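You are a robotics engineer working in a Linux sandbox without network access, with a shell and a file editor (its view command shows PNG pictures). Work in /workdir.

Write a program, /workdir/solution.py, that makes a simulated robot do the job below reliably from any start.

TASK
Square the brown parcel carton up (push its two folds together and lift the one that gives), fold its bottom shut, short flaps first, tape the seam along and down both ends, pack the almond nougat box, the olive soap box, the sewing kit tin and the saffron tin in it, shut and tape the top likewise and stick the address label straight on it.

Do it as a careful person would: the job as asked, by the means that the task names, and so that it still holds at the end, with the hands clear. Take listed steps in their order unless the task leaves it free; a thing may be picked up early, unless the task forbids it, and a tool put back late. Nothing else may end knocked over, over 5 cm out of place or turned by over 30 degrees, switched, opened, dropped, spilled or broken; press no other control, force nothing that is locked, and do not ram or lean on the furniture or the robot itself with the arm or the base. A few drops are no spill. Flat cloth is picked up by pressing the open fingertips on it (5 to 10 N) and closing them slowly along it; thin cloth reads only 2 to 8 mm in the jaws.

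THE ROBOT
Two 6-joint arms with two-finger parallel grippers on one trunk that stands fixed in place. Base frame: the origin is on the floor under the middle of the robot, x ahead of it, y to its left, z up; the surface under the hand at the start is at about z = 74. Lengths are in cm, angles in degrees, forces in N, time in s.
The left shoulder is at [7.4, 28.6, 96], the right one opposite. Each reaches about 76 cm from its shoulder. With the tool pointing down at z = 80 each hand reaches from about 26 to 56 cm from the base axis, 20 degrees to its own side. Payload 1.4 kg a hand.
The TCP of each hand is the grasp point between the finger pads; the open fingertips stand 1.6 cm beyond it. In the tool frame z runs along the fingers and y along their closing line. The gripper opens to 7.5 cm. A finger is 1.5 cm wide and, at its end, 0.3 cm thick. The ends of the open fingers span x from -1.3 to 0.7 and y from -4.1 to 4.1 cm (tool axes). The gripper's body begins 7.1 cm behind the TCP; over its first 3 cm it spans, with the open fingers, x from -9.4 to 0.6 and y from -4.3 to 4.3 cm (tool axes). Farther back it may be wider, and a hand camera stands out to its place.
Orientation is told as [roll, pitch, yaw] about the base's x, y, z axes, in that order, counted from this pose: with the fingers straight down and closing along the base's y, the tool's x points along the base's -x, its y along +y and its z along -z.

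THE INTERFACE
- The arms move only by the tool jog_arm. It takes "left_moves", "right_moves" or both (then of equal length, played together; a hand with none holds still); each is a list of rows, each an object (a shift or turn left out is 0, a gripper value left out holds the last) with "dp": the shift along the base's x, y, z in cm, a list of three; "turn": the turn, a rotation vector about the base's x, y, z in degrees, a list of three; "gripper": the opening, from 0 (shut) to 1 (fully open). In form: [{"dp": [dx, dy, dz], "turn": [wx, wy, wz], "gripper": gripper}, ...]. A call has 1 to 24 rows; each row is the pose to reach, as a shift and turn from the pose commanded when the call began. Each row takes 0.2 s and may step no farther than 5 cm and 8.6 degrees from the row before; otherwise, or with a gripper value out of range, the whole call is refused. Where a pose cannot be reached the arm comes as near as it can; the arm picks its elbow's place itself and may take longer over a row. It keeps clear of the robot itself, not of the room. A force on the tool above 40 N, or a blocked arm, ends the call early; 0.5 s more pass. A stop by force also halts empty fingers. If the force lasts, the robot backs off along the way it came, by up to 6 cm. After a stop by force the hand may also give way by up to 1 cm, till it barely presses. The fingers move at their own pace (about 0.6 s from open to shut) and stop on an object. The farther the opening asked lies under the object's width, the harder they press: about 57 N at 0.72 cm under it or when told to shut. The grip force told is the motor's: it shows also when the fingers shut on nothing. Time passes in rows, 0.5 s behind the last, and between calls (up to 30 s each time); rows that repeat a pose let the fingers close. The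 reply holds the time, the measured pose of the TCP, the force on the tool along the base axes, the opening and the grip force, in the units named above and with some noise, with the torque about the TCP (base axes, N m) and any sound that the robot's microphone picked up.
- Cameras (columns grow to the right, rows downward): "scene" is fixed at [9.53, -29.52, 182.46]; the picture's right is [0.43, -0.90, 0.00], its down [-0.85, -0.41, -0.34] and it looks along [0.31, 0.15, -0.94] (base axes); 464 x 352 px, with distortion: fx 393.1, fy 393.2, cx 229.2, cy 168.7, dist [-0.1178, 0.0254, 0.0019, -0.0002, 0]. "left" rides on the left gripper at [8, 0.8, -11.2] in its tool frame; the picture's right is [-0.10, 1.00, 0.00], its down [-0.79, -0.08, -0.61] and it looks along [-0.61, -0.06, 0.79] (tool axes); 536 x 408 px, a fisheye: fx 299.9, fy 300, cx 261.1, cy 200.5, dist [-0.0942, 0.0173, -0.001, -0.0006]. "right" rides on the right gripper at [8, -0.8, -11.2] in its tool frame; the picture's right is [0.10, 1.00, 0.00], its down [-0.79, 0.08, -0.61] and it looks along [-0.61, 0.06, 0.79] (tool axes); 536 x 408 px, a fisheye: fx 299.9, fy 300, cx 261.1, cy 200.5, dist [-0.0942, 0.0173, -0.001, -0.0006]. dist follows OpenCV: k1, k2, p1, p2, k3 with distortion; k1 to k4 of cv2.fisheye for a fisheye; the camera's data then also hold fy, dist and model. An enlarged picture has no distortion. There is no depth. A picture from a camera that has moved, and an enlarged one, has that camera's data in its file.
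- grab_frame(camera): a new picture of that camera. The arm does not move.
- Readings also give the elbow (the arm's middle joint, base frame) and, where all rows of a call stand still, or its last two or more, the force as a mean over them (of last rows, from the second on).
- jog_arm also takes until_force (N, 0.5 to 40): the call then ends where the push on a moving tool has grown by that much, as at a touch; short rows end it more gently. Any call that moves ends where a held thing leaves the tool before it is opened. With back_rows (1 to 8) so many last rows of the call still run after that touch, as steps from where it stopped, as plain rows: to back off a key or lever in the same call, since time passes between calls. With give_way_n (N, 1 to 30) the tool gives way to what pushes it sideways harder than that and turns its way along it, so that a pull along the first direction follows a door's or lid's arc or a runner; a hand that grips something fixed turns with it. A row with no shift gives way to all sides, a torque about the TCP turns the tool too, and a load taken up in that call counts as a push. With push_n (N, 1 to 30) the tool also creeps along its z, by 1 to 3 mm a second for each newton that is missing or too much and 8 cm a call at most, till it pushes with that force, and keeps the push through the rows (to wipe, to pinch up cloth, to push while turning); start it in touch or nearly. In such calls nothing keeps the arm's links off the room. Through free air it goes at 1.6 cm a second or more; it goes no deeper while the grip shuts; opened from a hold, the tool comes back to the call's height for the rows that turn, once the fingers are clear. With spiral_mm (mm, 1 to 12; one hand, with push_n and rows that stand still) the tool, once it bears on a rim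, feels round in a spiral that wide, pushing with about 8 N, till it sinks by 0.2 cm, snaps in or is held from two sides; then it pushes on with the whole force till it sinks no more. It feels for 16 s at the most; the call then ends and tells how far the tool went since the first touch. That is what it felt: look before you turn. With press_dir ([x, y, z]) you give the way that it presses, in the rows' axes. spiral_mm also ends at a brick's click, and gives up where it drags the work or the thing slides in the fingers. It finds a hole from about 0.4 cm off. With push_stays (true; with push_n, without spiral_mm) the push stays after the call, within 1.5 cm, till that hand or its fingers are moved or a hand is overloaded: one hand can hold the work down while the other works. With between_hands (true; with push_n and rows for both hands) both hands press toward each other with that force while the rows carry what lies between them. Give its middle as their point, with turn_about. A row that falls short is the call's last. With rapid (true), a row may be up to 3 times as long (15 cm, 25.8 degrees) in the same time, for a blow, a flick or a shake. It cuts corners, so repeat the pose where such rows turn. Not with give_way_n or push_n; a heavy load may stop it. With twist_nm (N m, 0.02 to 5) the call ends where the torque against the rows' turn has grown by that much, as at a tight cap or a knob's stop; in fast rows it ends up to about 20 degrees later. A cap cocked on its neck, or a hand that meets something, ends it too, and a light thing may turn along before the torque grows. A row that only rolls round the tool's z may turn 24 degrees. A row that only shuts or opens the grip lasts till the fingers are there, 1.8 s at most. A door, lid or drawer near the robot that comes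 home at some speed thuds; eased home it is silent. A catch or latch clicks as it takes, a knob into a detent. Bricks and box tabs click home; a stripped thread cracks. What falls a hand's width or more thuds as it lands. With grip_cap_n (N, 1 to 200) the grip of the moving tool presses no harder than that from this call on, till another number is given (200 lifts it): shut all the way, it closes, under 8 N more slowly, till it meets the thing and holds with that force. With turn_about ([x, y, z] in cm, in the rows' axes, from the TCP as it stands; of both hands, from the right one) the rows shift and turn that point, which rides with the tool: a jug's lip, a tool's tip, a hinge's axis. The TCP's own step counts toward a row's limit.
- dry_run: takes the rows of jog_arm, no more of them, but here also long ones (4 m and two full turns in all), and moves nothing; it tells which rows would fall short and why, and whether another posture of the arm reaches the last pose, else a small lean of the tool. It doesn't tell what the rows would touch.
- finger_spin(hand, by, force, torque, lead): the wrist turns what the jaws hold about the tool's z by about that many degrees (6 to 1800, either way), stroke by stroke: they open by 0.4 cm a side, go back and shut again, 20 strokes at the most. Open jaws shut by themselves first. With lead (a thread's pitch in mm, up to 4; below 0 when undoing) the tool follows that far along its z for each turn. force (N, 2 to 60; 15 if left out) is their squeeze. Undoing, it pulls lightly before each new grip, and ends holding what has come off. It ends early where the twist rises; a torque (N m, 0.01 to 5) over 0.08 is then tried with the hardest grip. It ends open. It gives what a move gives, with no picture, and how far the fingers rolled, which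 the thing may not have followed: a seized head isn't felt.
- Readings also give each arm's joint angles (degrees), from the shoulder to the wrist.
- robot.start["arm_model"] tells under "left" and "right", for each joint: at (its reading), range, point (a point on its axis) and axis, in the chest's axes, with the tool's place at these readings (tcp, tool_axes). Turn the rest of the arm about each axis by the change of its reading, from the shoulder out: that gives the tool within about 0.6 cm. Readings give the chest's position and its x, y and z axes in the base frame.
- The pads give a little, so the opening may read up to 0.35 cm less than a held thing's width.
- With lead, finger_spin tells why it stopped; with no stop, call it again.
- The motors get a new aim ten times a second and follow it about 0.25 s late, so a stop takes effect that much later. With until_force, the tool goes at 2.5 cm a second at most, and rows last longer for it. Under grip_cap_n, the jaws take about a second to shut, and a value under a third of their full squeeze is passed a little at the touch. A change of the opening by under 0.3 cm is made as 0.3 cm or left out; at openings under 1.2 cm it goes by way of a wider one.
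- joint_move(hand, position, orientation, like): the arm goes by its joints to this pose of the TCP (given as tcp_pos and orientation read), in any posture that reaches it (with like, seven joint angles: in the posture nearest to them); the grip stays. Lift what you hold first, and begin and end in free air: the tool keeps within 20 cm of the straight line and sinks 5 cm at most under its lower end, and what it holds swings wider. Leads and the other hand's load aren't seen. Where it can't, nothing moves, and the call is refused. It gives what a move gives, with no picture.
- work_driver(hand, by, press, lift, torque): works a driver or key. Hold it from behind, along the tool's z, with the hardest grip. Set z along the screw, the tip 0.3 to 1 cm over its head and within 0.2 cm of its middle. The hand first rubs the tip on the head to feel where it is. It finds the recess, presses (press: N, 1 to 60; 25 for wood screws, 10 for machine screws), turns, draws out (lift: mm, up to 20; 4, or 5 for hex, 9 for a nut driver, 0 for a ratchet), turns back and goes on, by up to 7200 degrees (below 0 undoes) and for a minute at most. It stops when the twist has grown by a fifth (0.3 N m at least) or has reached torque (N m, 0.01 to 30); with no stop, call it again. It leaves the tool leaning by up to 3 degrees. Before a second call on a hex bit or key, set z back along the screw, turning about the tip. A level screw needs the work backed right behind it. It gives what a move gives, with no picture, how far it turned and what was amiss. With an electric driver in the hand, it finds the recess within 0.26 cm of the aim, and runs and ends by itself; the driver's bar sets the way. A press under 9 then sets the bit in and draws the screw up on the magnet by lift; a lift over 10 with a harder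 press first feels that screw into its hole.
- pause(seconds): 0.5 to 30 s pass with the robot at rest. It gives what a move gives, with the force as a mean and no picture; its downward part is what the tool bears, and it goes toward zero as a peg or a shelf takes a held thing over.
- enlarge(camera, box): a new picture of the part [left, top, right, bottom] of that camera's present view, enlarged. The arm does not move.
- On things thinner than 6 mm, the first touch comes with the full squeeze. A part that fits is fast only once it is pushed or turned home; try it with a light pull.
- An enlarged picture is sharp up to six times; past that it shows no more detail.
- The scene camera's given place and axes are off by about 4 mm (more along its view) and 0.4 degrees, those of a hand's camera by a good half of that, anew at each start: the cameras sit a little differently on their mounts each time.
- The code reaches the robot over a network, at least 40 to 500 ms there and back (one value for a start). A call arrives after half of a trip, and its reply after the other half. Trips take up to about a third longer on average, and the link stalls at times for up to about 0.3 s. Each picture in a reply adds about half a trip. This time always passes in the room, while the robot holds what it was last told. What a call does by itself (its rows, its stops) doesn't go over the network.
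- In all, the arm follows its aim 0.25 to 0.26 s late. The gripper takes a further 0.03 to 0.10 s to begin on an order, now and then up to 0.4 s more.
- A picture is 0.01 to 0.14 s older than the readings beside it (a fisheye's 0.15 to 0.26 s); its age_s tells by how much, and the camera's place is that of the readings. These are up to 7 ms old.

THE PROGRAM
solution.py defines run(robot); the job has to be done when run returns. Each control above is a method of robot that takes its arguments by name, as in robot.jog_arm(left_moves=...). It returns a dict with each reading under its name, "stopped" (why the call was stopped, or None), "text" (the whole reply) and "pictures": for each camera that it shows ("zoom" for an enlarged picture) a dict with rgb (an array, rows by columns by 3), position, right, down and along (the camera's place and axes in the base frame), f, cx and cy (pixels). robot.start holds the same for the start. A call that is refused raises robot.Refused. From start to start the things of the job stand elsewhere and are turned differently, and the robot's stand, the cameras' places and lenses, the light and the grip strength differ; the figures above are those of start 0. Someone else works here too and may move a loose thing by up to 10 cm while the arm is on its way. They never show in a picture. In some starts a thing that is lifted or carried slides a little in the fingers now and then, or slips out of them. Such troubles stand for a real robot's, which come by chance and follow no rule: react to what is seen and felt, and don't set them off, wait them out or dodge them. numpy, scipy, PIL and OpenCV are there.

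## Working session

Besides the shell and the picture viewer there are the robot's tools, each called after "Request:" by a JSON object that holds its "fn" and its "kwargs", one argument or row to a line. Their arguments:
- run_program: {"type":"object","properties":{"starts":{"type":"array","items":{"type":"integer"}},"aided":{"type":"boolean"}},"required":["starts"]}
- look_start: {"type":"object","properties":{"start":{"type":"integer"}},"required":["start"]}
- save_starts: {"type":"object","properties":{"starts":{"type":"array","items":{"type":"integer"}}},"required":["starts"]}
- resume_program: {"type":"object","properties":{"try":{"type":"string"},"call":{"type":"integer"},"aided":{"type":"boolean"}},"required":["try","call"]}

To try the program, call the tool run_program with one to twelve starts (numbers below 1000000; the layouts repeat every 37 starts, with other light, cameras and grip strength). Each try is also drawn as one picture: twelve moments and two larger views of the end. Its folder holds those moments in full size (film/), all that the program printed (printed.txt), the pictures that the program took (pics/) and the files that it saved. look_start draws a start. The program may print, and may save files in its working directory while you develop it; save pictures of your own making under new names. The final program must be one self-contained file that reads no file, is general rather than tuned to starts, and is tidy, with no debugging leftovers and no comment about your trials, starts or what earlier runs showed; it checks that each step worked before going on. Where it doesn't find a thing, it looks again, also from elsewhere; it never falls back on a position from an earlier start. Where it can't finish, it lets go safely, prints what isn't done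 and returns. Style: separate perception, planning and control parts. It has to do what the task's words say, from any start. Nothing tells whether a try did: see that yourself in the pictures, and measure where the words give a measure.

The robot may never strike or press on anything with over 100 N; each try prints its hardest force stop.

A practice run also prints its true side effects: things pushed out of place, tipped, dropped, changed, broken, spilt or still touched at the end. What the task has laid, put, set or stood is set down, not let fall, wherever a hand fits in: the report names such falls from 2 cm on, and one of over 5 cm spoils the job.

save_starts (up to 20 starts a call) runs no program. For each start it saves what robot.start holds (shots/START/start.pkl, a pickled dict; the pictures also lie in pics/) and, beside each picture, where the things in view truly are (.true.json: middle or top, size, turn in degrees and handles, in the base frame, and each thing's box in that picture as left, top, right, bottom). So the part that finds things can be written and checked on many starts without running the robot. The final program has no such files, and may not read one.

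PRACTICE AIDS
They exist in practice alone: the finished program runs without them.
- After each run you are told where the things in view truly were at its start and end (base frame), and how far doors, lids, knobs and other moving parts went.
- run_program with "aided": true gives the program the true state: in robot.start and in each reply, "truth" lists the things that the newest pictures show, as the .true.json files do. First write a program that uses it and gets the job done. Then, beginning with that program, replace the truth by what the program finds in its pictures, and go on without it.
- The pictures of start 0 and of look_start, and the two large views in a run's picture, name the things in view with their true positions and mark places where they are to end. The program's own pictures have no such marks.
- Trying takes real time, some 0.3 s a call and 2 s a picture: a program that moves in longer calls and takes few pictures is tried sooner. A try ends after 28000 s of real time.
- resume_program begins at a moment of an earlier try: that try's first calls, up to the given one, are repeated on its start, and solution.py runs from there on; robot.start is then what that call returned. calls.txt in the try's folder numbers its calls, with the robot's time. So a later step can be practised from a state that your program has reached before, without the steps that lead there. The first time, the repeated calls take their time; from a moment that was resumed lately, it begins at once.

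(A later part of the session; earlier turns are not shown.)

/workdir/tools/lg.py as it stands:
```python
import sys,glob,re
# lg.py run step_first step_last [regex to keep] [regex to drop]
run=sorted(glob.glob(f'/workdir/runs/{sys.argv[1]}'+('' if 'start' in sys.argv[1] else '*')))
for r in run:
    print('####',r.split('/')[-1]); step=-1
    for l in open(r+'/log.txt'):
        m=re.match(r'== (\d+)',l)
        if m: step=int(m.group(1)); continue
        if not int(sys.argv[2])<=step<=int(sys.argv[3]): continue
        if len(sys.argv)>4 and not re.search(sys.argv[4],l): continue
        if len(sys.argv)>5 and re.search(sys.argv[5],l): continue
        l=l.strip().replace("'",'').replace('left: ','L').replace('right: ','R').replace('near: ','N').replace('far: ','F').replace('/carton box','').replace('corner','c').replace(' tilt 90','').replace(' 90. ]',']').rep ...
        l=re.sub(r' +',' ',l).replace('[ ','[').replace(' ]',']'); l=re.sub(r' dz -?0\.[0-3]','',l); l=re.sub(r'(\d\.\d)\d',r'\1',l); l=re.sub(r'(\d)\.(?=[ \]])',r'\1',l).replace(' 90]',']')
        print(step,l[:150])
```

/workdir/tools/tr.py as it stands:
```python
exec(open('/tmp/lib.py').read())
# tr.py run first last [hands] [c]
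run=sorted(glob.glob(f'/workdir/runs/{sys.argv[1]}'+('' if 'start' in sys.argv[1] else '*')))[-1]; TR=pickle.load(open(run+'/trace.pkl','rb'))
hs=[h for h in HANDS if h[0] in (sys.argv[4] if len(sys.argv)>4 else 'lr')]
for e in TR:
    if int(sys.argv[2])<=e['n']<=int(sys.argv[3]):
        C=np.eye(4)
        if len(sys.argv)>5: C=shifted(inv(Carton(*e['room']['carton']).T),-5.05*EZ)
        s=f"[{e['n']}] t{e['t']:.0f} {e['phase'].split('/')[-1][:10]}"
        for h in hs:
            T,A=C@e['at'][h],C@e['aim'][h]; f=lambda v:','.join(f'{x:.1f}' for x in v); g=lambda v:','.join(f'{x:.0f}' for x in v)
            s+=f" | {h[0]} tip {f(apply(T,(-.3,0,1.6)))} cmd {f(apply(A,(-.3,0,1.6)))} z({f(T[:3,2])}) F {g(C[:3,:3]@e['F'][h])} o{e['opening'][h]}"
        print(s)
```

View /workdir/runs/142_start8/film.png

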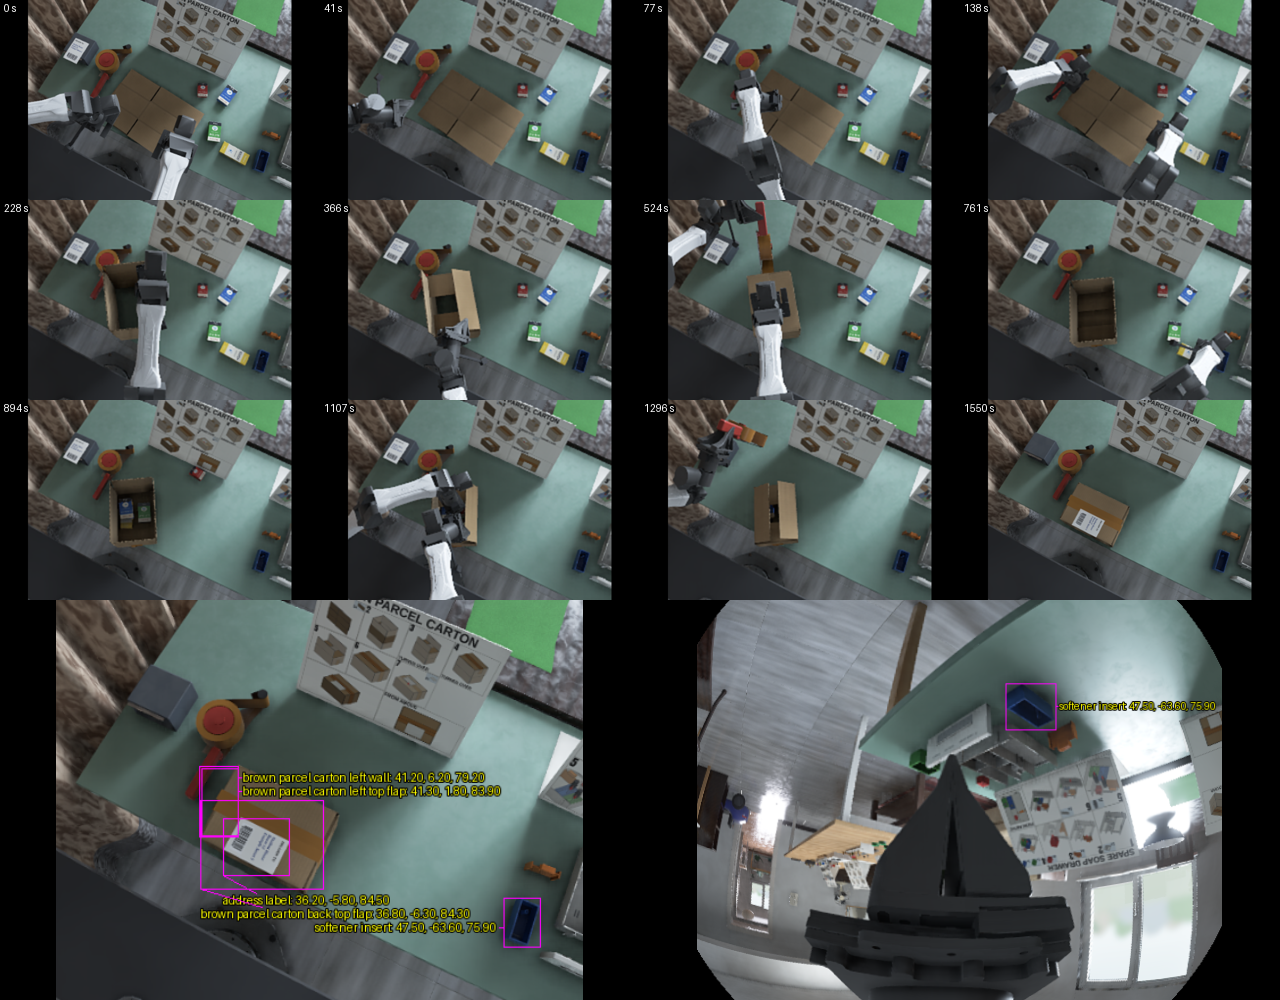

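```bash
cd /workdir; export OMP_NUM_THREADS=1 OPENBLAS_NUM_THREADS=1; python3 tools/tr.py 142_start8 228 252 r | cut -c1-130;  python3 tools/tr.py 142_start8 288 312 r | cut -c1-130; python3 tools/lg.py 142_start8 5 8 "find|close_look"; ls runs/142_start8/pics | grep -c png; awk '{print $4}' runs/142_start8/calls.txt | sort | uniq -c; grep "^==" runs/142_start1/log.txt | cut -c1-50
```

```text
[229] t719 pick | r tip 45.6,-53.1,75.0 cmd 45.4,-53.1,74.5 z(-0.0,-0.3,-1.0) F 3,-1,0 o7.49
[231] t723 pick | r tip 45.4,-53.0,74.6 cmd 45.4,-53.1,74.5 z(-0.0,-0.3,-1.0) F -0,0,-0 o4.86
[232] t726 pack | r tip 45.5,-52.8,81.0 cmd 45.5,-52.8,81.0 z(-0.0,-0.3,-1.0) F 5,-2,-1 o1.8
[233] t730 travel | r tip 18.7,-51.1,104.9 cmd 18.6,-50.9,104.8 z(0.3,-0.4,-0.9) F 2,-0,1 o0.0
[235] t736 travel | r tip 44.8,-52.2,81.0 cmd 45.1,-52.4,81.0 z(-0.0,-0.3,-1.0) F -2,1,0 o7.49
[237] t740 pick | r tip 45.2,-52.5,74.8 cmd 45.2,-52.5,74.5 z(-0.0,-0.3,-1.0) F 0,-0,1 o7.49
[239] t744 pick | r tip 45.1,-52.5,74.6 cmd 45.2,-52.5,74.5 z(-0.0,-0.3,-1.0) F 1,-1,0 o4.86
[240] t748 pack | r tip 45.0,-52.4,80.8 cmd 45.0,-52.4,80.8 z(-0.0,-0.3,-1.0) F -3,1,1 o1.94
[241] t752 travel | r tip 18.6,-51.2,104.9 cmd 18.6,-50.9,104.8 z(0.3,-0.4,-0.9) F 1,-1,1 o0.0
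[243] t757 travel | r tip 44.4,-52.2,81.1 cmd 44.5,-52.1,81.0 z(-0.0,-0.3,-1.0) F -2,2,-0 o7.49
[245] t762 pick | r tip 44.7,-52.8,74.8 cmd 44.6,-52.6,74.5 z(0.0,-0.3,-1.0) F 0,0,-0 o7.49
[247] t766 pick | r tip 44.6,-52.7,74.5 cmd 44.6,-52.6,74.5 z(0.0,-0.3,-1.0) F -2,0,0 o4.86
[248] t768 pack | r tip 44.1,-52.4,80.1 cmd 44.6,-52.6,81.0 z(-0.0,-0.3,-1.0) F 0,1,-3 o4.86
[250] t775 travel | r tip 42.2,-3.3,96.4 cmd 42.7,-2.9,97.0 z(0.3,0.4,-0.9) F -5,-2,-4 o4.86
[251] t776 true_up | r tip 42.6,-2.9,97.0 cmd 42.7,-2.9,97.0 z(0.3,0.4,-0.9) F -3,-1,-2 o4.86
[252] t781 pack | r tip 41.3,-1.0,76.7 cmd 41.0,-1.0,76.3 z(0.1,0.3,-0.9) F 0,-1,-0 o4.86
[288] t875 pick | r tip 67.5,-27.3,75.5 cmd 66.9,-27.7,74.9 z(0.5,0.2,-0.8) F 1,0,1 o7.49
[290] t880 pick | r tip 67.4,-27.3,75.0 cmd 66.9,-27.7,74.9 z(0.5,0.2,-0.8) F 0,-0,-1 o4.57
[291] t882 pack | r tip 67.0,-27.3,80.5 cmd 66.9,-27.7,81.4 z(0.5,0.2,-0.8) F -0,1,-0 o4.57
[292] t884 travel | r tip 61.3,-14.1,94.1 cmd 61.3,-14.1,94.1 z(0.6,0.2,-0.8) F -8,-3,-2 o2.81
[293] t888 travel | r tip 44.6,-6.2,97.5 cmd 44.5,-6.1,97.0 z(0.5,0.0,-0.9) F 0,0,1 o0.0
[295] t895 travel | r tip 18.8,-51.1,105.0 cmd 18.6,-50.9,104.8 z(0.3,-0.4,-0.9) F 1,-0,2 o0.0
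[298] t908 travel | r tip 53.5,14.9,80.7 cmd 53.5,15.2,80.6 z(0.0,0.7,-0.7) F 0,2,0 o7.49
[299] t909 true_up | r tip 53.5,15.1,80.8 cmd 53.5,15.2,80.6 z(0.0,0.7,-0.7) F -2,-1,1 o7.49
[302] t921 travel | r tip 18.6,-50.9,104.9 cmd 18.6,-50.9,104.8 z(0.3,-0.4,-0.9) F -0,-0,2 o7.49
[305] t929 travel | r tip 71.8,-22.2,81.9 cmd 72.0,-22.3,81.4 z(0.5,0.5,-0.7) F -0,0,0 o7.49
[306] t930 true_up | r tip 71.9,-22.2,81.1 cmd 72.0,-22.3,81.4 z(0.5,0.5,-0.7) F -1,1,1 o7.49
[308] t934 pick | r tip 72.7,-22.5,75.5 cmd 72.7,-22.7,75.1 z(0.5,0.5,-0.7) F 0,-0,3 o7.49
[310] t939 pick | r tip 72.9,-22.7,75.6 cmd 72.7,-22.7,75.1 z(0.5,0.5,-0.7) F -2,-0,2 o5.0
[311] t941 pack | r tip 71.8,-22.7,79.9 cmd 72.3,-22.7,81.5 z(0.5,0.5,-0.7) F -0,-0,-1 o4.68
[312] t946 travel | r tip 44.2,-6.1,96.5 cmd 44.5,-6.1,97.0 z(0.5,0.1,-0.9) F 0,0,1 o4.68
#### 142_start8
5 [228] close_look nougat [45.5,-52.3] -3 err [-0.0,-0.6,0.0] 0
5 [230] close_look nougat [45.3,-52.8] -3 err [-0.2,-1.1,0.0] 0
5 [236] close_look nougat [45.2,-51.7] -2 err [-0.1,-0.2,0.0] 0
5 [238] close_look nougat [45.1,-52.5] -1 err [-0.2,-1.0,0.0] 0
5 [244] close_look nougat [44.6,-51.8] -0 err [-0.1,-0.6,0.0] 1
5 [246] close_look nougat [44.4,-52.2] -1 err [-0.2,-1.0,0.0] 0
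6 [258] close_look soap [50.2,-40.2] -72 err [-0.1,-0.2,0.0] 1
6 [260] close_look soap [50.3,-40.2] -73 err [-0.0,-0.2,0.0] 0
7 [271] close_look kit UNSEEN
7 [273] find kit [68.7,-39.3] 78 err [-0.2,-0.2,0.0] 1
7 [275] close_look kit UNSEEN
7 [277] close_look kit UNSEEN
8 [287] close_look tin [65.8,-28.2] -68 err [-0.2,-0.5,0.0] -0
8 [289] close_look tin [66.3,-28.1] -70 err [0.3,-0.4,0.0] -3
8 [300] close_look tin UNSEEN
8 [303] find tin [72.8,-22.3] -8 err [0.1,-0.2,0.0] -0
8 [307] close_look tin [72.6,-22.7] -10 err [-0.1,-0.6,0.0] -2
8 [309] close_look tin [72.6,-23.1] -11 err [-0.1,-1.0,0.0] -3
106
     52 enlarge
     51 grab_frame
    379 jog_arm
     19 pause
== 0 look the table over [1] t0
== 1 square the carton up [59] t109
== 2 fold the bottom shut [76] t184
== 3 tape the bottom [150] t430
== 4 turn the carton over [211] t581
== 5 pack the almond nougat box [231] t646
== 6 pack the olive soap box [242] t676
== 7 pack the sewing kit tin [253] t704
== 8 pack the saffron tin [265] t735
== 9 fold the top shut [276] t763
== 10 tape the top [343] t986
== 11 stick the label on [405] t1137
== done [437] t1240
```

```bash
cd /workdir; cat prog/f_eyes.py; sed -n 316,335p prog/g_job.py
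```

```text
# ======================================================================================
# Looking: which pictures are taken, and what the room's record learns from them
# ======================================================================================

# The hand that handles each thing, the middle of the part of the table where it is sought, and that part's reach
HAUNTS = {"gun": ("left", (50, 27), (18, 16)), "label": ("left", (48, 45), (18, 14)), "flat": ("right", (42, -8), (16, 22)),
          **dict.fromkeys(GOODS, ("right", (46, -35), (28, 28)))}


class Eyes:
    """Takes pictures and keeps the room's record in step with what they show."""

    def __init__(self, arms):
        self.arms, self.room = arms, arms.room
        self.greys, self.mounts = {}, dict.fromkeys(("scene", *HANDS), pose())
        self.scene = self.look("scene")

    def prepared(self, camera, name):
        if name in HANDS:
            camera.T = self.arms.at(name) @ inv(self.arms.reading(name)) @ camera.T @ self.mounts[name]
        else:
            camera.T = self.mounts[name] @ camera.T
        if name not in self.greys:
            self.greys[name] = grey_of(camera)
        camera.grey = self.greys[name]
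        camera.hide(TRUNK)
        for hand in HANDS:
            camera.hide(limbs(hand, self.arms.at(hand), self.arms.opening(hand))[:3 if hand == name else None])
        return camera

    def look(self, name):
        return self.prepared(self.arms.look(name), name)

    def zoom(self, points, spare):
        """An enlarged scene picture of these points and of so many pixels around them."""
        pixels, size = self.scene.project(points), vec(*self.scene.rgb.shape[1::-1])
        box = *np.clip(pixels.min(axis=0) - spare, 0, size - 40), *np.clip(pixels.max(axis=0) + spare, 40, size)
        return self.prepared(self.arms.enlarge("scene", box), "scene")

    def look_at(self, hand, target, distance, *view):
        self.arms.travel({hand: plan_viewing(self.room, hand, target, distance, *view)}, grip={hand: 7.5})
        return self.look(hand)

    def note(self, name, T):
        if T is not None:
            self.room.put(name, T)
        return T

    # The things on the table

    def haunt(self, name):
        _, middle, reach = HAUNTS[name]
        if name == "label" and "gun" in self.room.poses:
            middle, reach = self.room.poses["gun"][:2, 3] + (-2, 16), (14, 8)
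        return level(*middle, TABLE, 0), reach

    def find(self, name, camera=None):
        """Seek a thing with the scene camera and, failing that, with a hand's camera from several places."""
        hand, (near, reach) = HAUNTS[name][0], self.haunt(name)
        camera = camera or self.zoom(apply(near, rectangle(*2 * vec(*reach) + np.abs(LOOKS[name].parts).max())), 8)
        found = spot_thing(camera, name, near, reach)
        if found is not None:
            return self.note(name, found)
        for shift in ((0, 0), *CORNERS / 2):
            target = near[:3, 3] + (*np.multiply(shift, reach), 3)
            found = spot_thing(self.look_at(hand, target, 30), name, pose(target), (14, 14))
            if found is not None:
                return self.note(name, found)
        raise Failure(f"the {name} is nowhere to be seen")

    def bounds(self, camera):
        room = self.room
        beside = room.poses["gun"][1, 3] if "gun" in room.poses else 22
        room.near_edge, foot, end = find_bounds(camera, beside)
        room.things["leaflet"] = leaflet_blocks(foot, end)
        room.things["wall"] = [span((-40, beside + 25, 60), (120, 100, 170))]

    def survey(self):
        """Find the bounds of the workplace and all the things, from behind arms that hide as little as may be."""
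        arms, room = self.arms, self.room
        for name in ("gun", "label"):
            self.note(name, spot_thing(self.scene, name, *self.haunt(name)))
        self.bounds(self.scene)
        arms.rests = {hand: plan_rest(room, hand, self.scene.T[:3, 3]) for hand in HANDS}
        arms.park()
        self.find("flat")
        self.calibrate()
        whole = self.look("scene")
        self.find("gun")
        self.bounds(whole)
        self.find("label")
        self.goods(GOODS)

    def goods(self, names):
        """Find these goods, and whatever else stands among them."""
        near, reach = self.haunt(NOUGAT)
        camera = self.zoom(apply(near, rectangle(*2 * vec(*reach))), 8)
        for name in names:
            self.find(name, camera)
        known = [apply(T, LOOKS[name].parts) for name, T in self.room.poses.items() if name in (*GOODS, "flat") and name in self.room.things]
        self.room.things["clutter"] = find_clutter(camera, np.vstack(known))

    def calibrate(self):
        """Learn how the arms and the cameras are off, from many views of the flat carton while it lies still."""
        arms, room = self.arms, self.room
        for attempt in range(3):
            flat, views = self.flat(), []
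            for hand in HANDS:
                for T in plan_inspection(room, hand, arms.body(other(hand)).at(arms.at(other(hand)))):
                    with contextlib.suppress(Failure):
                        arms.travel({hand: T}, grip={hand: 0})
                    arms.wait(0.5)
                    camera = self.look(hand)
                    views.append((hand, arms.reading(hand), camera))
                arms.park()
            if np.less(apart(flat, self.flat()), (0.5, 1.5)).all():
                biases, mounts, flat, errors = calibrate_arms(views, flat)
                if len(errors) > 300 and np.median(errors) < 0.25:
                    break
        else:
            raise Failure("the cameras do not agree on where the flat carton lies")
        self.mounts = dict(mounts, scene=calibrate_scene(self.zoom(apply(flat, LOOKS["flat"].parts[0]), 20), flat))
        arms.allow_for(biases)
        room.put("flat", flat)

    def flat(self):
        near = self.room.poses["flat"]
        found = spot_thing(self.zoom(apply(near, LOOKS["flat"].parts[0]), 35), "flat", near, (14, 14), 0.5)
        if found is None:
            self.arms.park()
            return self.find("flat")
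        return self.note("flat", found)

    def flat_stays(self):
        """Whether what the arms leave in sight of the flat carton is still where it was."""
        near = self.room.poses["flat"]
        camera = self.zoom(apply(near, LOOKS["flat"].parts[0]), 35)
        seen, share, contrast = fit_thing(camera, "flat", seek_thing(camera, "flat", near, (14, 14), 0.5))
        if share < 0.2 or (contrast > 0.4 and np.less(apart(near, seen), (1.0, 3)).all()):
            return True
        self.arms.park()
        return np.less(apart(near, self.flat()), (1.0, 3)).all()

    def shows(self, name):
        """Whether the scene camera still shows a thing where it was."""
        near = self.room.poses[name]
        return spot_thing(self.zoom(apply(near, rectangle(24, 24)), 4), name, near, (4, 4)) is not None

    def close_look(self, hand, name):
        """The pose of a thing near where it was, as this hand's camera shows it; None if it does not."""
        part = "handle" if name == "gun" else name
        return self.note(name, spot_thing(self.look(hand), part, self.room.poses[name], (12, 12), 0.3, 0.15))

    # The carton

    def carton(self, *hands, loose=()):
        """Park the hands (both, if none is named) and find the carton. The angles of loose flaps are taken as seen.

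        Where it stands out poorly from what is behind it, two pictures have to agree."""
        self.arms.park(*hands)
        old, places = self.room.carton, []
        for attempt in range(4):
            camera = (self.zoom(outline(old)[:, :3], (14, 60)[attempt]) if attempt < 2 else
                      self.look_at("right", old.T[:3, 3], 38, (65, 45)[attempt - 2]))
            found, share, contrast = find_carton(camera, old, loose)
            agrees = any(np.less(apart(found.T, T), (1.0, 4)).all() for T in places)
            if share > 0.4 and contrast > (0.35 if agrees else 0.55):
                self.room.carton = Carton(found.place, {**old.upper, **{side: found.upper[side] for side in loose}}, old.lower, found.skew)
                self.arms.park(*hands)
                return camera
            places.append(found.T)
        raise Failure("the carton is not to be seen as it should be")

    def flaps_stay(self, sides, usual, *hands):
        """Whether these flaps stay folded in about as far as creased ones usually do."""
        self.carton(*hands, loose=sides)
        upper = self.room.carton.upper
        upper.update({side: usual for side in sides if upper[side] > usual - 17})
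        return all(upper[side] == usual for side in sides)

    def bottom_up(self, camera):
        """Whether the carton that was to be laid on its side still shows its tape on top."""
        standing = find_carton(camera, Carton((*self.room.carton.place[:3], 90), 90))[0]
        if np.sum(tape_on(camera, standing.T @ level(0, 0, TOP + CARD, 90), 20, 10) > 0.1) > 4:
            self.room.carton = Carton(standing.place, 90)
            return True
        return False

    def taped(self):
        """Whether tape lies all along the seam and down both ends."""
        camera, carton = self.carton(), self.room.carton
        seam = tape_on(camera, carton.T @ level(0, 0, TOP + CARD, 90), LONG - 1.2, 18)
        if len(seam) and np.any(seam < np.maximum(0.6 * ndimage.median_filter(seam, 7, mode="mirror"), 0.05)):
            return False
        walls = {hand: carton.flap_frame(hand, 0) @ pose((CARD / 2, 0, -2.1), rot(EY, 90)) for hand in HANDS}
        self.arms.travel({hand: plan_viewing(self.room, hand, wall[:3, 3], 24, 40, yaw_of(-wall[:3, 2])) for hand, wall in walls.items()},
                         grip=dict.fromkeys(HANDS, 7.5))
        return all(np.all(tape_on(self.look(hand), wall, 2.6, 1) > 0.04) for hand, wall in walls.items())

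    def packed(self, name):
        """Whether the right hand's camera shows this good in the carton."""
        plan = Plan(self.look("right"), self.room.carton.T, (SHORT / 2, LONG / 2), 0.2)
        return np.sum(plan.evidence(**LOOKS[name].colours) > 0.6) * plan.cell ** 2 > 2

    def astray(self, name):
        """Whether the scene camera shows this good on the table."""
        self.arms.park()
        near, reach = level(44, -15, TABLE, 0), (30, 48)
        found = spot_thing(self.zoom(apply(near, rectangle(*2 * vec(*reach))), 4), name, near, reach)
        if found is None or (np.abs(apply(inv(self.room.carton.T), found[:3, 3])[:2]) < (SHORT / 2, LONG / 2)).all():
            return False
        self.room.put(name, found)
        return True

    # Things in the left hand

    def gun_grip(self, grip, swing):
        """How the gun hangs in the fingers, if it may have slid in this grip and swung by about so many degrees."""
        tool = self.arms.at("left")
        gun, _, contrast = find_gun(self.look("left"), tool, grip, vec(1.5, 0.1, 0.1 + swing / 30, 1, swing, 1))
        seen = inv(gun) @ tool
        return pose((seen[0, 3], *grip[1:3, 3]), rot(EY, rotvec(seen[:3, :3])[1])) if contrast > 0.25 else grip

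    def sight_roller(self, grip, swing, height=None):
        """Where the scene camera sees the gun's roller; None if the gun is not well in sight."""
        tool = self.arms.at("left")
        camera = self.zoom(apply(tool @ inv(grip), HELD_GUN.reshape(-1, 3)), 22)
        gun, share, contrast = find_gun(camera, tool, grip, vec(0.3, 0.5, 0.4, 1.5, swing, 2), height)
        return apply(gun, ROLLER) if share > 0.25 and contrast > 0.25 else None

    def held_label(self, near):
        """The motion from this level pose to the label's in the hand; None if it is not in sight."""
        motion, share, contrast = find_held_label(self.zoom(apply(near, rectangle(22, 22, -3)), 6), near)
        return motion if share > 0.5 and contrast > 0.45 else None

    def stuck_label(self, place):
        """The label's pose on the parcel, near this one; None if it is not there."""
        camera = self.zoom(outline(self.room.carton)[:, :3], 14)
        seen, share, contrast = fit_thing(camera, "stuck", place)
        return place if share < 0.5 else seen if contrast > 0.45 else None
        eyes.carton("right")
        twist_in(arms, eyes, "right", side, TWISTED)
    free = shifted(holding(room.carton, style), 2 * EZ)
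    arms.move({"left": [free, shifted(free, 4 * EZ + 3 * room.carton.outward("left"))]}, step=2)
    room.carton.upper["left"] = 90
    eyes.carton()
    fold_long_flaps(arms, eyes)


# --------------------------------------------------------------------------------------
# Taping
# --------------------------------------------------------------------------------------

def hover(arms, eyes, hand, name, plan, opening):
    """Bring a hand over a thing and look at it, from there or else from afar, till the thing is where it was thought to be."""
    confirmed = False
    for attempt in range(6):
        expected, (above, at) = arms.room.poses[name], plan()
        arms.travel({hand: above}, grip={hand: opening})
        seen = eyes.close_look(hand, name)
```

```bash
cd /workdir; sed -n 1,290p prog/c_see.py
```

```text
# ======================================================================================
# Perception
# ======================================================================================

class Camera:
    """A picture with its camera model."""

    def __init__(self, data):
        self.rgb = np.asarray(data["rgb"], np.uint8)
        self.T = pose(data["position"], Rotation.from_matrix(
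            np.column_stack([data["right"], data["down"], data["along"]])).as_matrix())
        self.f = vec(data["f"], data.get("fy", data["f"]))
        self.c = vec(data["cx"], data["cy"])
        self.dist = np.array(data.get("dist", [0.0] * 5), float)
        self.fisheye = data.get("model") == "fisheye"
        self.hidden, self.grey = np.zeros(self.rgb.shape[:2], np.uint8), np.zeros(2)

    def project(self, points):
        p = apply(inv(self.T), points)
        k = self.dist
        if self.fisheye:
            r = np.maximum(np.hypot(p[..., 0], p[..., 1]), 1e-9)
            t = np.minimum(np.arctan2(r, p[..., 2]), 1.6)
            t2 = t * t
            xy = p[..., :2] * (t * (1 + t2 * (k[0] + t2 * (k[1] + t2 * (k[2] + t2 * k[3])))) / r)[..., None]
        else:
            z = np.maximum(p[..., 2], 1e-3)
            x, y = p[..., 0] / z, p[..., 1] / z
            r2 = np.minimum(x * x + y * y, 1.5)
            s = 1 + r2 * (k[0] + r2 * (k[1] + r2 * k[4]))
            xy = np.stack([x * s + 2 * k[2] * x * y + k[3] * (r2 + 2 * x * x),
                           y * s + k[2] * (r2 + 2 * y * y) + 2 * k[3] * x * y], -1)
        return xy * self.f + self.c

    def rays(self, pixels):
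        pixels = np.asarray(pixels, float)
        xy = (pixels - self.c) / self.f
        k = self.dist
        if self.fisheye:
            r = np.maximum(np.linalg.norm(xy, axis=-1), 1e-9)
            t = r.copy()
            for _ in range(12):
                t2 = t * t
                t = np.minimum(r / (1 + t2 * (k[0] + t2 * (k[1] + t2 * (k[2] + t2 * k[3])))), 1.6)
            d = np.concatenate([xy * (np.sin(t) / r)[..., None], np.cos(t)[..., None]], -1)
        else:
            K = np.eye(3)
            xy = cv2.undistortPoints(xy.reshape(-1, 1, 2), K, k).reshape(xy.shape)
            d = np.concatenate([xy, np.ones_like(xy[..., :1])], -1)
            d /= np.linalg.norm(d, axis=-1, keepdims=True)
        return d @ self.T[:3, :3].T

    def on_plane(self, pixels, z):
        d = self.rays(pixels)
        return self.T[:3, 3] + d * ((z - self.T[2, 3]) / np.minimum(d[..., 2], -1e-3))[..., None]

    def hide(self, limbs):
        """Mark the part of the picture that these limbs, each a set of balls, cover."""
        for balls in limbs:
            points = (balls[:, None, :3] + (balls[:, 3, None, None] + 0.4) * AROUND).reshape(-1, 3)
            local = apply(inv(self.T), points)
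            ahead = points[local[:, 2] > 0.2 * np.linalg.norm(local, axis=1)]
            if len(ahead) > 2:
                cv2.fillConvexPoly(self.hidden, cv2.convexHull(np.round(self.project(ahead)).astype(np.int32)), 1)


AROUND = np.array([unit(way) for way in itertools.product((-1, 0, 1), repeat=3) if any(way)])


def tint(rgb):
    """Log ratios of red and of blue to green: the same in light and shade."""
    logs = np.log(np.asarray(rgb, np.float32) + 4)
    return logs[..., ::2] - logs[..., 1:2]


# Tints, counted from that of grey
PALETTE = dict(table=[(-0.18, -0.10)], grey=[(0, 0)], card=[(0.20, -0.30)], orange=[(0.38, -0.70)],
               red=[(0.72, -0.07), (0.4, 0.0)], yellow=[(0.10, -0.85), (0.02, -0.42)], green=[(-0.44, -0.48)],
               blue=[(-0.42, 0.42), (-0.22, 0.24)])


def grey_of(camera):
    """The tint that grey has in this camera, from the commonest greenish tint where the table is."""
    height, width = camera.rgb.shape[:2]
    pixels = np.stack(np.meshgrid(np.arange(0, width, 2), np.arange(0, height, 2)), -1)
    x, y, _ = np.moveaxis(camera.on_plane(pixels, TABLE), -1, 0)
    rgb = cv2.blur(camera.rgb, (3, 3))[::2, ::2]
    tints = tint(rgb)[(rgb[..., 1] > 35) & (x > 22) & (x < 70) & (y > -70) & (y < 50)]
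    counts, *edges = np.histogram2d(*tints[tints.sum(axis=1) < -0.16].T, bins=60, range=[(-0.9, 0.3), (-0.8, 0.4)])
    peak = np.unravel_index(np.argmax(ndimage.gaussian_filter(counts, 1.5)), counts.shape)
    return vec(edges[0][peak[0]], edges[1][peak[1]]) + 0.01 - PALETTE["table"][0]


class Plan:
    """A picture redrawn as a map of a plane, and read as colours and edges. Hidden parts count for nothing.

    The map reaches so far to each side of the frame's origin; its rows run along x, its columns along y."""

    def __init__(self, camera, frame, half, cell):
        self.into, self.cell, self.low = inv(frame), cell, -np.broadcast_to(half, 2)
        self.eye = camera.T[:3, 3]
        grid = np.meshgrid(*(np.arange(low, -low, cell) for low in self.low), [0], indexing="ij")
        self.points = apply(frame, np.concatenate(grid, -1))
        uv = camera.project(self.points).astype(np.float32)
        pixels = np.linalg.norm(np.diff(camera.project(apply(frame, cell * np.array([EX, 0 * EX, EY]))), axis=0), axis=1).min()
        source = cv2.GaussianBlur(camera.rgb.astype(np.float32), (0, 0), np.clip(0.4 * pixels, 0.6, 3))
        rgb = cv2.remap(source, uv, None, cv2.INTER_LINEAR, borderMode=cv2.BORDER_REPLICATE)
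        self.seen = cv2.remap(1 - camera.hidden, uv, None, cv2.INTER_NEAREST) > 0
        self.light = rgb.mean(axis=-1)
        self.tints = tints = tint(rgb) - camera.grey
        self.sure = (self.seen * np.clip((self.light - 8) / 18, 0, 1)).astype(np.float32)
        nearness = np.float32([-40 * np.min([((tints - shade) ** 2).sum(axis=-1) for shade in shades], axis=0)
                               for shades in PALETTE.values()])
        shares = np.exp(nearness - nearness.max(axis=0))
        self.colours = dict(zip(PALETTE, shares / shares.sum(axis=0)))
        layers = np.dstack([np.log(self.light + 12), tints * self.sure[..., None]])
        self.edges = [((np.tanh(np.linalg.norm(np.diff(layers, axis=axis), axis=-1) / 0.07) - 0.35) * seen).astype(np.float32)
                      for axis, seen in enumerate((self.seen[1:], self.seen[:, 1:]))]

    def evidence(self, **worth):
        """For each cell, how well it suits a thing to which colours are worth so much; others are worth -1."""
        return self.sure * sum(worth.get(name, -1.0) * share for name, share in self.colours.items())

    def cells(self, points):
        eye = apply(self.into, self.eye)
        rays = apply(self.into, points) - eye
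        return (eye[:2] + rays[..., :2] / np.maximum(-rays[..., 2:] / eye[2], 0.05) - self.low) / self.cell

    def draw(self, parts, layers=0):
        """A map of the numbers, from 1 on, of these convex parts. Within a layer, nearer and higher ones lie on top."""
        drawn, middles = np.zeros(self.light.shape, np.uint8), parts.mean(axis=1)
        corners = np.round(16 * self.cells(parts)[..., ::-1]).astype(np.int32)
        for k in np.argsort(100 * layers + (self.into[2, 2] > 0.999) * middles[:, 2] - np.linalg.norm(middles - self.eye, axis=1)):
            cv2.fillConvexPoly(drawn, cv2.convexHull(corners[k]), int(k) + 1, shift=4)
        return drawn

    def score(self, parts, evidence, sharpness, layers=0):
        """The evidence (square cm) that these parts cover, and so much more for each cm of edge that they meet."""
        drawn = self.draw(parts, layers)
        area = sum(cv2.sumElems(cv2.copyTo(each, (drawn == k + 1 if len(evidence) > 1 else drawn > 0).view(np.uint8)))[0]
                   for k, each in enumerate(evidence)) * self.cell ** 2
        borders = (drawn[1:] != drawn[:-1], drawn[:, 1:] != drawn[:, :-1]) if sharpness else ()
        return area + sharpness * self.cell * sum(float(edges[border].sum()) for edges, border in zip(self.edges, borders))

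    def best_shift(self, parts, evidence, cost):
        """The shift of these parts that best sets evidence off from its surroundings, at this cost a cm, and its score."""
        inside, rim = (self.draw(parts) > 0).astype(np.uint8), max(2, round(1.2 / self.cell))
        around = cv2.dilate(inside, np.ones((3, 3)), iterations=rim)
        left, top, width, height = cv2.boundingRect(around)
        if not width:
            return np.zeros(2), -np.inf
        stamp = (1.6 * inside - 0.6 * around)[top:top + height, left:left + width] * self.cell ** 2
        scores = cv2.filter2D(evidence - 0.5 * ~self.seen + 0.5, -1, stamp, anchor=(width // 2, height // 2),
                              borderType=cv2.BORDER_CONSTANT)
        shifts = (self.points - self.points[top + height // 2, left + width // 2])[..., :2]
        scores = scores - cost * np.linalg.norm(shifts, axis=-1)
        best = np.unravel_index(np.argmax(scores), scores.shape)
        return shifts[best], scores[best]

    def match(self, parts, evidence, layers=0, first=None):
        """How much of these parts, or of the first few, is in sight, and how well that much stands out (1: fully)."""
        drawn = self.draw(parts, layers)
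        inside = ((drawn > 0) & (drawn <= (first or len(parts)))).astype(np.uint8)
        rim = cv2.dilate(inside, np.ones((3, 3)), iterations=round(1.2 / self.cell)) - inside
        inner, outer = (np.vdot(evidence, mask) / max(np.vdot(self.sure, mask), 1) for mask in (inside, rim))
        return np.vdot(self.sure, inside) / max(inside.sum(), 1), (inner - outer) / 2


def climb(score, values, steps, rounds):
    """The values near these that score best. The steps, tried singly and in pairs, are halved in each round."""
    values, best = vec(*values), score(vec(*values))
    single = [move for move in np.diag(vec(*steps)) if move.any()]
    pairs = [a + sign * b for a, b in itertools.combinations(single[:4], 2) for sign in (1, -1)]
    for scale in 0.5 ** np.arange(rounds):
        for sweep in range(8):
            before = best
            for move, sign in itertools.product(single + pairs, (scale, -scale)):
                while (trial := score(values + sign * move)) > best:
                    values, best = values + sign * move, trial
            if best == before:
                break
    return values


def home_in(score, spreads, rounds=16, count=90):
    """The values that score best, found by drawing ever closer swarms of them, at first this widely around zero."""
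    dice, middle, root = np.random.default_rng(0), np.zeros(len(spreads)), np.diag(spreads)
    for _ in range(rounds):
        swarm = middle + dice.standard_normal((count, len(middle))) @ root.T
        best = swarm[np.argsort([-score(values) for values in swarm])[:count // 6]]
        root = np.linalg.cholesky(0.35 * root @ root.T + 0.65 * (best - middle).T @ (best - middle) / len(best))
        middle = best.mean(axis=0)
    return middle


def locate(plan, shape, values, turns, evidence, cost):
    """The values (x, y, yaw, ...) anywhere on a level map at which a shape stands out best."""
    found = []
    for turn in turns:
        turned = values + np.eye(len(values))[2] * turn
        shift, score = plan.best_shift(shape(turned), evidence, cost)
        turned[:2] += shift
        found.append((score - cost * abs(turn) / 8, turned))
    return max(found, key=lambda each: each[0])[1]


def plan_around(camera, parts, z, cell, spare=3.0):
    """A level map at height z that just holds these parts."""
    points = camera.T[:3, 3] + (rays := parts.reshape(-1, 3) - camera.T[:3, 3]) * (z - camera.T[2, 3]) / np.minimum(rays[:, 2:], -1)
    low, high = points[:, :2].min(axis=0), points[:, :2].max(axis=0)
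    return Plan(camera, pose((*(low + high) / 2, z)), np.minimum((high - low) / 2 + spare, 45), cell)


# --------------------------------------------------------------------------------------
# Things on the table
# --------------------------------------------------------------------------------------

CORNERS = np.array([(-1.0, -1), (-1, 1), (1, 1), (1, -1)])


def rectangle(width, length, z=0.0):
    return np.column_stack([CORNERS * (width / 2, length / 2), np.full(4, z)])


def box_faces(width, length, height):
    top, bottom = rectangle(width, length, height / 2), rectangle(width, length, -height / 2)
    return np.array([top] + [(top[k - 1], top[k], bottom[k], bottom[k - 1]) for k in range(4)])


def prism(outline, low, high):
    return np.resize([(x, y, z) for x, y, *_ in outline for z in (low, high)], (48, 3))


def disc(middle, radius):
    return [middle + radius * heading(angle) for angle in range(0, 360, 15)]


GUN_PARTS = np.array([prism(HANDLE + rectangle(12.8, HANDLE_WIDTH), -1.5, 1.5), prism(disc(ROLL, 5.4), -2.4, 2.4)])
CARD_COLOURS = dict(card=1.0, orange=0.0, yellow=0.7, grey=-0.6)

# A thing's parts, the height of its middle, what the colours are worth to it, its farthest turn and its least contrast
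Look = collections.namedtuple("Look", "parts height colours turn contrast")
LOOKS = {"flat": Look(rectangle(WALL + 2 * FLAP, FLAT, 0.6)[None], 0.0, CARD_COLOURS, 48, 0.5),
         "gun": Look(GUN_PARTS, GUN_HEIGHT / 2, dict(red=1.5, orange=1.0, yellow=0.0, card=-0.5), 48, 0.55),
         "handle": Look(GUN_PARTS[:1], GUN_HEIGHT / 2, dict(red=1.0), 48, 0.5),
         "label": Look(rectangle(*LABEL)[None], FEEDER_HEIGHT, dict(grey=1.0, blue=0.0), 48, 0.15),
         "stuck": Look(rectangle(*LABEL)[None], 2 * TOP, dict(grey=1.0, blue=0.5), 180, 0.45),
         **{name: Look(box_faces(*GOODS[name]), GOODS[name][2] / 2, {"grey": 0.1, "card": -0.5, "orange": -0.5, colour: 1.5}, 180, 0.3)
            for name, colour in ((NOUGAT, "yellow"), (SOAP, "green"), (SEWING, "blue"), (SAFFRON, "red"))}}


def thing_evidence(plan, name):
    """The label is white on a dark feeder, and the goods are printed in bright colours."""
    evidence = plan.evidence(**LOOKS[name].colours)
    if name not in (*GOODS, "label"):
        return evidence
    bare = plan.seen & (plan.colours["table"] > 0.7)
    bright = np.log((plan.light + 1) / (np.percentile(plan.light[bare], 35) if bare.sum() > 30 else 80))
    if name == "label":
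        return plan.seen * np.minimum(evidence + 1 - plan.sure, np.clip(4 * bright, -1, 1)).astype(np.float32)
    return (evidence * np.where(evidence > 0, np.clip(2.5 * bright + 1.6, 0, 1), 1)).astype(np.float32)


def seek_thing(camera, name, near, reach, cost=0.0):
    """The likeliest pose of a thing within this reach (along x, along y) of a pose."""
    parts, height, _, turned, _ = LOOKS[name]
    plan = Plan(camera, pose((*near[:2, 3], TABLE + max(height, 0.6))), vec(*reach) + np.abs(parts).max(), 0.6 if name == "flat" else 0.3)
    yaw = yaw_of(near[:3, 0])
    turns = [turn for turn in range(-90, 91, 6) if abs(wrap(yaw + turn)) <= turned]
    x, y, yaw = locate(plan, lambda v: apply(level(*v[:2], TABLE + height, v[2]), parts), vec(*near[:2, 3], yaw), turns,
                       thing_evidence(plan, name), cost)
    return level(x, y, TABLE + height, yaw)


def fit_thing(camera, name, near, focus=None):
    """The exact pose of a thing that lies near this one, the share of it in sight, and how well that stands out.

    With a focus, a point of the thing, only the part around that point counts."""
    parts, pivot = apply(near, LOOKS[name].parts), near[:3, 3] if focus is None else apply(near, focus)
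    top, cell = parts[..., 2].max(), 0.16 if name in ("flat", "gun") else 0.08
    plan = plan_around(camera, parts, top, cell) if focus is None else Plan(camera, pose((*pivot[:2], top)), 6, 0.08)
    evidence = thing_evidence(plan, name)

    def motion(values):
        return shifted(turn_about(pivot, EZ, values[2]), (*values[:2], 0))

    moved = motion(climb(lambda values: plan.score(apply(motion(values), parts), [evidence], 0.25), (0, 0, 0), (0.6, 0.6, 3), 4))
    return moved @ near, *plan.match(apply(moved, parts), evidence)
```

```bash
cd /workdir; cat prog/b_things.py; cat tools/dv.py | head -60
```

```text
# ======================================================================================
# The things of the job. A block is a (frame, half sizes) pair, a ball (x, y, z, radius)
# ======================================================================================

def block(T, size):
    return T, np.asarray(size, float) / 2


def span(low, high):
    return block(pose((vec(*low) + vec(*high)) / 2), vec(*high) - vec(*low))


def placed(T, balls):
    return np.column_stack([apply(T, balls[:, :3]), balls[:, 3]])


def level(x, y, z, yaw):
    return pose((x, y, z), rot(EZ, yaw))


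LONG, SHORT, WALL, FLAP, CARD, FLAT = 24.35, 17.35, 10.1, 8.5, 0.35, 41.2
TOP, END = WALL / 2 + CARD, (LONG + CARD) / 2
SIDES = {"left": (EY, LONG), "right": (-EY, LONG), "far": (EX, SHORT), "near": (-EX, SHORT)}


class Carton:
    """The squared carton. Its frame lies amid the walls, y along the long ones, z along the tube.

    place is (x, y, yaw, tilt): at tilt 0 it lies with its +z end to the robot, at 90 it stands.
    upper and lower hold how far the flaps at its +z and -z ends are folded in (90: shut),
    skew by how much the tube falls short of square."""

    def __init__(self, place, upper=0.0, lower=0.0, skew=0.0):
        self.place, self.lower, self.skew = vec(*place), lower, skew
        self.upper = dict(upper) if isinstance(upper, dict) else dict.fromkeys(SIDES, upper)
        x, y, self.yaw, tilt = self.place
        height = (SHORT + CARD) / 2 * cosd(tilt) + (TOP if lower else WALL / 2 + FLAP) * sind(tilt)
        self.T = pose((x, y, TABLE + height), rot(EZ, self.yaw) @ rot(EY, tilt - 90))

    def moved(self, place):
        return Carton(place, self.upper, self.lower, self.skew)

    def folded(self, **angles):
        return Carton(self.place, {**self.upper, **angles}, self.lower, self.skew)

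    def shut(self):
        return Carton(self.place, 90, self.lower)

    def outward(self, side):
        return self.T[:3, :3] @ SIDES[side][0]

    def flap_frame(self, side, angle, end=1):
        """Frame on a flap's crease: z along the flap, x out of its outer face."""
        out, across = SIDES[side]
        x, z = out * cosd(angle) + end * EZ * sind(angle), end * EZ * cosd(angle) - out * sind(angle)
        axes, shear = np.column_stack([x, np.cross(z, x), z]), rot(EZ, -self.skew)
        if side in ("near", "far"):
            return self.T @ pose(shear @ out * across / 2 + end * EZ * TOP, axes)
        return self.T @ pose(out * across / 2 + end * EZ * WALL / 2, shear @ axes)

    def blocks(self, without=()):
        found = []
        for side, (out, across) in SIDES.items():
            width = LONG + SHORT - across
            found.append(block(self.flap_frame(side, 0) @ pose((0, 0, -WALL / 2)), (CARD, width, WALL)))
            flaps = [self.flap_frame(side, self.lower, -1)] + [self.flap_frame(side, self.upper[side])] * (side not in without)
            found += [block(frame @ pose((0, 0, FLAP / 2)), (CARD, width, FLAP)) for frame in flaps]
        return found


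# The tape gun's frame has x from the handle to the roller and z along the roller.
ROLLER, ROLLER_RADIUS, ROLL, HANDLE = vec(14.1, -5.1, 0), 1.25, vec(3.7, 0.9, 0), vec(-9.0, -1.7, 0)
GUN_WEIGHT, GUN_MIDDLE, GUN_HEIGHT, HANDLE_WIDTH = 4.0, vec(2, 0, 0), 5.8, 2.2
GUN_BODY = np.array([(x, -1.7, 0, 1.6) for x in (-14, -11, -8, -5)] + [(9.5, -4, 0, 2.9)]
                    + [(3.7 + 3.4 * cosd(a), 0.9 + 3.4 * sind(a), z, 2.0) for a in range(0, 360, 45) for z in (-0.9, 0.9)])


def gun_blocks(gun):
    return [block(gun @ pose(middle), size) for middle, size in
            ((HANDLE, (13, 3, 3)), (ROLL, (11, 11, GUN_HEIGHT)), ((12, -3.5, 0), (7, 6, GUN_HEIGHT)))]


# A good's frame lies in its middle, y along its length.
NOUGAT, SOAP, SEWING, SAFFRON = "almond nougat box", "olive soap box", "sewing kit tin", "saffron tin"
GOODS = {NOUGAT: (5.0, 12.5, 2.6), SOAP: (5.4, 8.5, 3.4), SEWING: (5.6, 9.2, 2.4), SAFFRON: (4.6, 6.6, 2.4)}

# The label's frame lies in its middle, x along its length away from the end that overhangs the feeder.
LABEL, FEEDER_HEIGHT = vec(11.4, 7.6), 7.5


def feeder_blocks(label):
    return [block(label @ pose((2.7, 0, -FEEDER_HEIGHT / 2 - 0.1)), (11.8, 12, FEEDER_HEIGHT))]


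LEAFLET_LEAN = 32.0


def leaflet_blocks(foot, end):
    """The leaflets that lean back behind the work, from the left end of their foot on to the right."""
    return [block(pose((foot, end - 50, TABLE), rot(EY, LEAFLET_LEAN)) @ pose((5, 0, 15.5)), (10, 100, 31.5))]


TRUNK_FRONT = 17.0


class Room:
    """What is known to stand around: lists of blocks by name, the poses of loose things, and the carton."""

    def __init__(self):
        self.things = {"table": [span((17, -120, 60), (120, 80, TABLE))],
                       "trunk": [span((-20, -52, 60), (TRUNK_FRONT, 52, 86)), span((-20, -5, 60), (-1, 5, 170))],
                       "wall": [span((-40, 42, 60), (120, 90, 170))]}
        self.poses, self.carton, self.near_edge, self.gun_home = {}, None, 17.0, None

    def put(self, name, T):
        self.poses[name] = T
        self.things[name] = ([block(T, GOODS[name])] if name in GOODS else gun_blocks(T) if name == "gun" else
                             feeder_blocks(T) if name == "label" else [block(T, (WALL + 2 * FLAP, FLAT, 2))])

    def take(self, name):
        self.things.pop(name, None)
        return self.poses[name]

    def blocks(self, without=()):
        found = [b for name, blocks in self.things.items() if name not in without for b in blocks]
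        if self.carton is not None and "carton" not in without:
            found += self.carton.blocks(without)
        return found
# recorded views
exec(open('/workdir/tools/lib.py').read())
from PIL import Image
_FILES={}
def cam_of(folder,n,name):
    if folder not in _FILES:
        N=[int(l.split()[0]) for l in open(folder+'/calls.txt') if l.split()[3] in ('grab_frame','enlarge')]
        F=sorted((f[:-4] for f in glob.glob(folder+'/pics/*.png') if '/000_' not in f),key=lambda f:int(f.split('/')[-1].split('_')[0]))
        assert len(N)==len(F),(folder,len(N),len(F)); _FILES[folder]=dict(zip(N,F))
    f=_FILES[folder][n]; assert f.endswith(name)
    d=json.load(open(f+'.json')); d['rgb']=np.array(Image.open(f+'.png').convert('RGB')); return Camera(d)
def views(tag=None,pat='*'):
    for folder in sorted(glob.glob(f'/workdir/data/{pat}')):
        for v in pickle.load(open(folder+'/views.pkl','rb')):
            if tag is None or v['tag']==tag:
                v['folder']=folder; v['run']=folder.split('/')[-1]; v['start']=int(folder.split('start')[-1]); yield v
def cams(v): return {name:cam_of(v['folder'],n,name) for n,name in v['pics']}
def montage(ims,cols,w,path='/workdir/v/m.png'):
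    h=int(w*ims[0].shape[0]/ims[0].shape[1]); W=Image.new('RGB',(w*cols,h*((len(ims)+cols-1)//cols)))
    for k,im in enumerate(ims): W.paste(Image.fromarray(np.clip(im,0,255).astype(np.uint8)).convert('RGB').resize((w,h),Image.LANCZOS),(w*(k%cols),h*(k//cols)))
    W.save(path)
def room_of(s):
    r=Room(); r.things,r.poses,r.near_edge=dict(s['things']),dict(s['poses']),s['near_edge']
    r.carton=None if s['carton'] is None else Carton(*s['carton']); return r
src=open('/workdir/dev/log.py').read()
exec(src[src.index('def true_carton'):src.index('def rollrep')])
def scatter(d,title,xr=(-1.2,2),yr=(-1.6,1.2),S=360):
    im=np.full((S,S,3),255,np.uint8); px=lambda x,y:(int((x-xr[0])/(xr[1]-xr[0])*S),int(S-(y-yr[0])/(yr[1]-yr[0])*S))
    for g in np.arange(-3,3,0.5):
        c=(0,0,0) if g==0 else (210,210,210); cv2.line(im,px(g,-9),px(g,9),c); cv2.line(im,px(-9,g),px(9,g),c)
    col=cv2.applyColorMap((np.clip((d[:,2]+2)/3,0,1)*255).astype(np.uint8)[None],cv2.COLORMAP_JET)[0][:,::-1]
    for p,c in zip(d,col): cv2.circle(im,px(p[0],p[1]),1,c.tolist(),-1)
    cv2.putText(im,title,(5,18),0,0.6,(0,0,0),1); cv2.rectangle(im,(0,0),(S-1,S-1),(0,0,0)); return im
_G={}
def prep(v,name,hide=True):
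    C=cams(v); cam=C[name]; key=(v['run'],'scene' if name=='zoom' else name)
    if key not in _G:
        first=next(w for w in views(None,v['run']) if any(n==key[1] for _,n in w['pics'])); _G[key]=grey_of(cams(first)[key[1]])
    cam.grey=_G[key]
    if hide:
        for h in HANDS: cam.hide(limbs(h,v['at'][h],v['opening'][h])[:3 if h==name else 9])
        cam.hide(TRUNK)
    return cam
def overlay(cam,faces,col=(0,255,255),im=None):
    im=(255*(cam.rgb/255.)**0.7*(1-0.5*cam.hidden[...,None])).astype(np.uint8) if im is None else im
    for f in faces:
        P=np.vstack([np.linspace(a,b,8) for a,b in zip(f,np.roll(f,-1,0))]); cv2.polylines(im,[cv2.convexHull(np.round(cam.project(P)*16).astype(np.int32))],True,col,1,cv2.LINE_AA,4)
    return im
def label(im,s): cv2.putText(im,s,(4,22),0,0.7,(255,255,0),2); return im
def rect(T,sx,sy,z=0): return apply(T,np.c_[CORNERS*(sx/2,sy/2),np.full(4,z)])
def eye(v,k=-1,hide=True):
    """k-th picture of a record made by the real Eyes, prepared as they did"""
    n,name=v['pics'][k]; cam=cam_of(v['folder'],n,name); key='scene' if name=='zoom' else name
    tp=f"/workdir/runs/{v['run']}/trace.pkl"
    if os.path.exists(tp):
        if tp not in _G: _G[tp]=pickle.load(open(tp,'rb'))
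        e=[e for e in _G[tp] if e['n']<=n]
        if e and n!=v['n']: v=dict(v,at=e[-1]['at'],opening=e[-1]['opening'])
    b=v['before']; G=b['greys']; cam.grey=G[key] if key in G else grey_of(cam)
    BIAS.update(b.get('bias',dict.fromkeys(HANDS,UNBIASED)))
```

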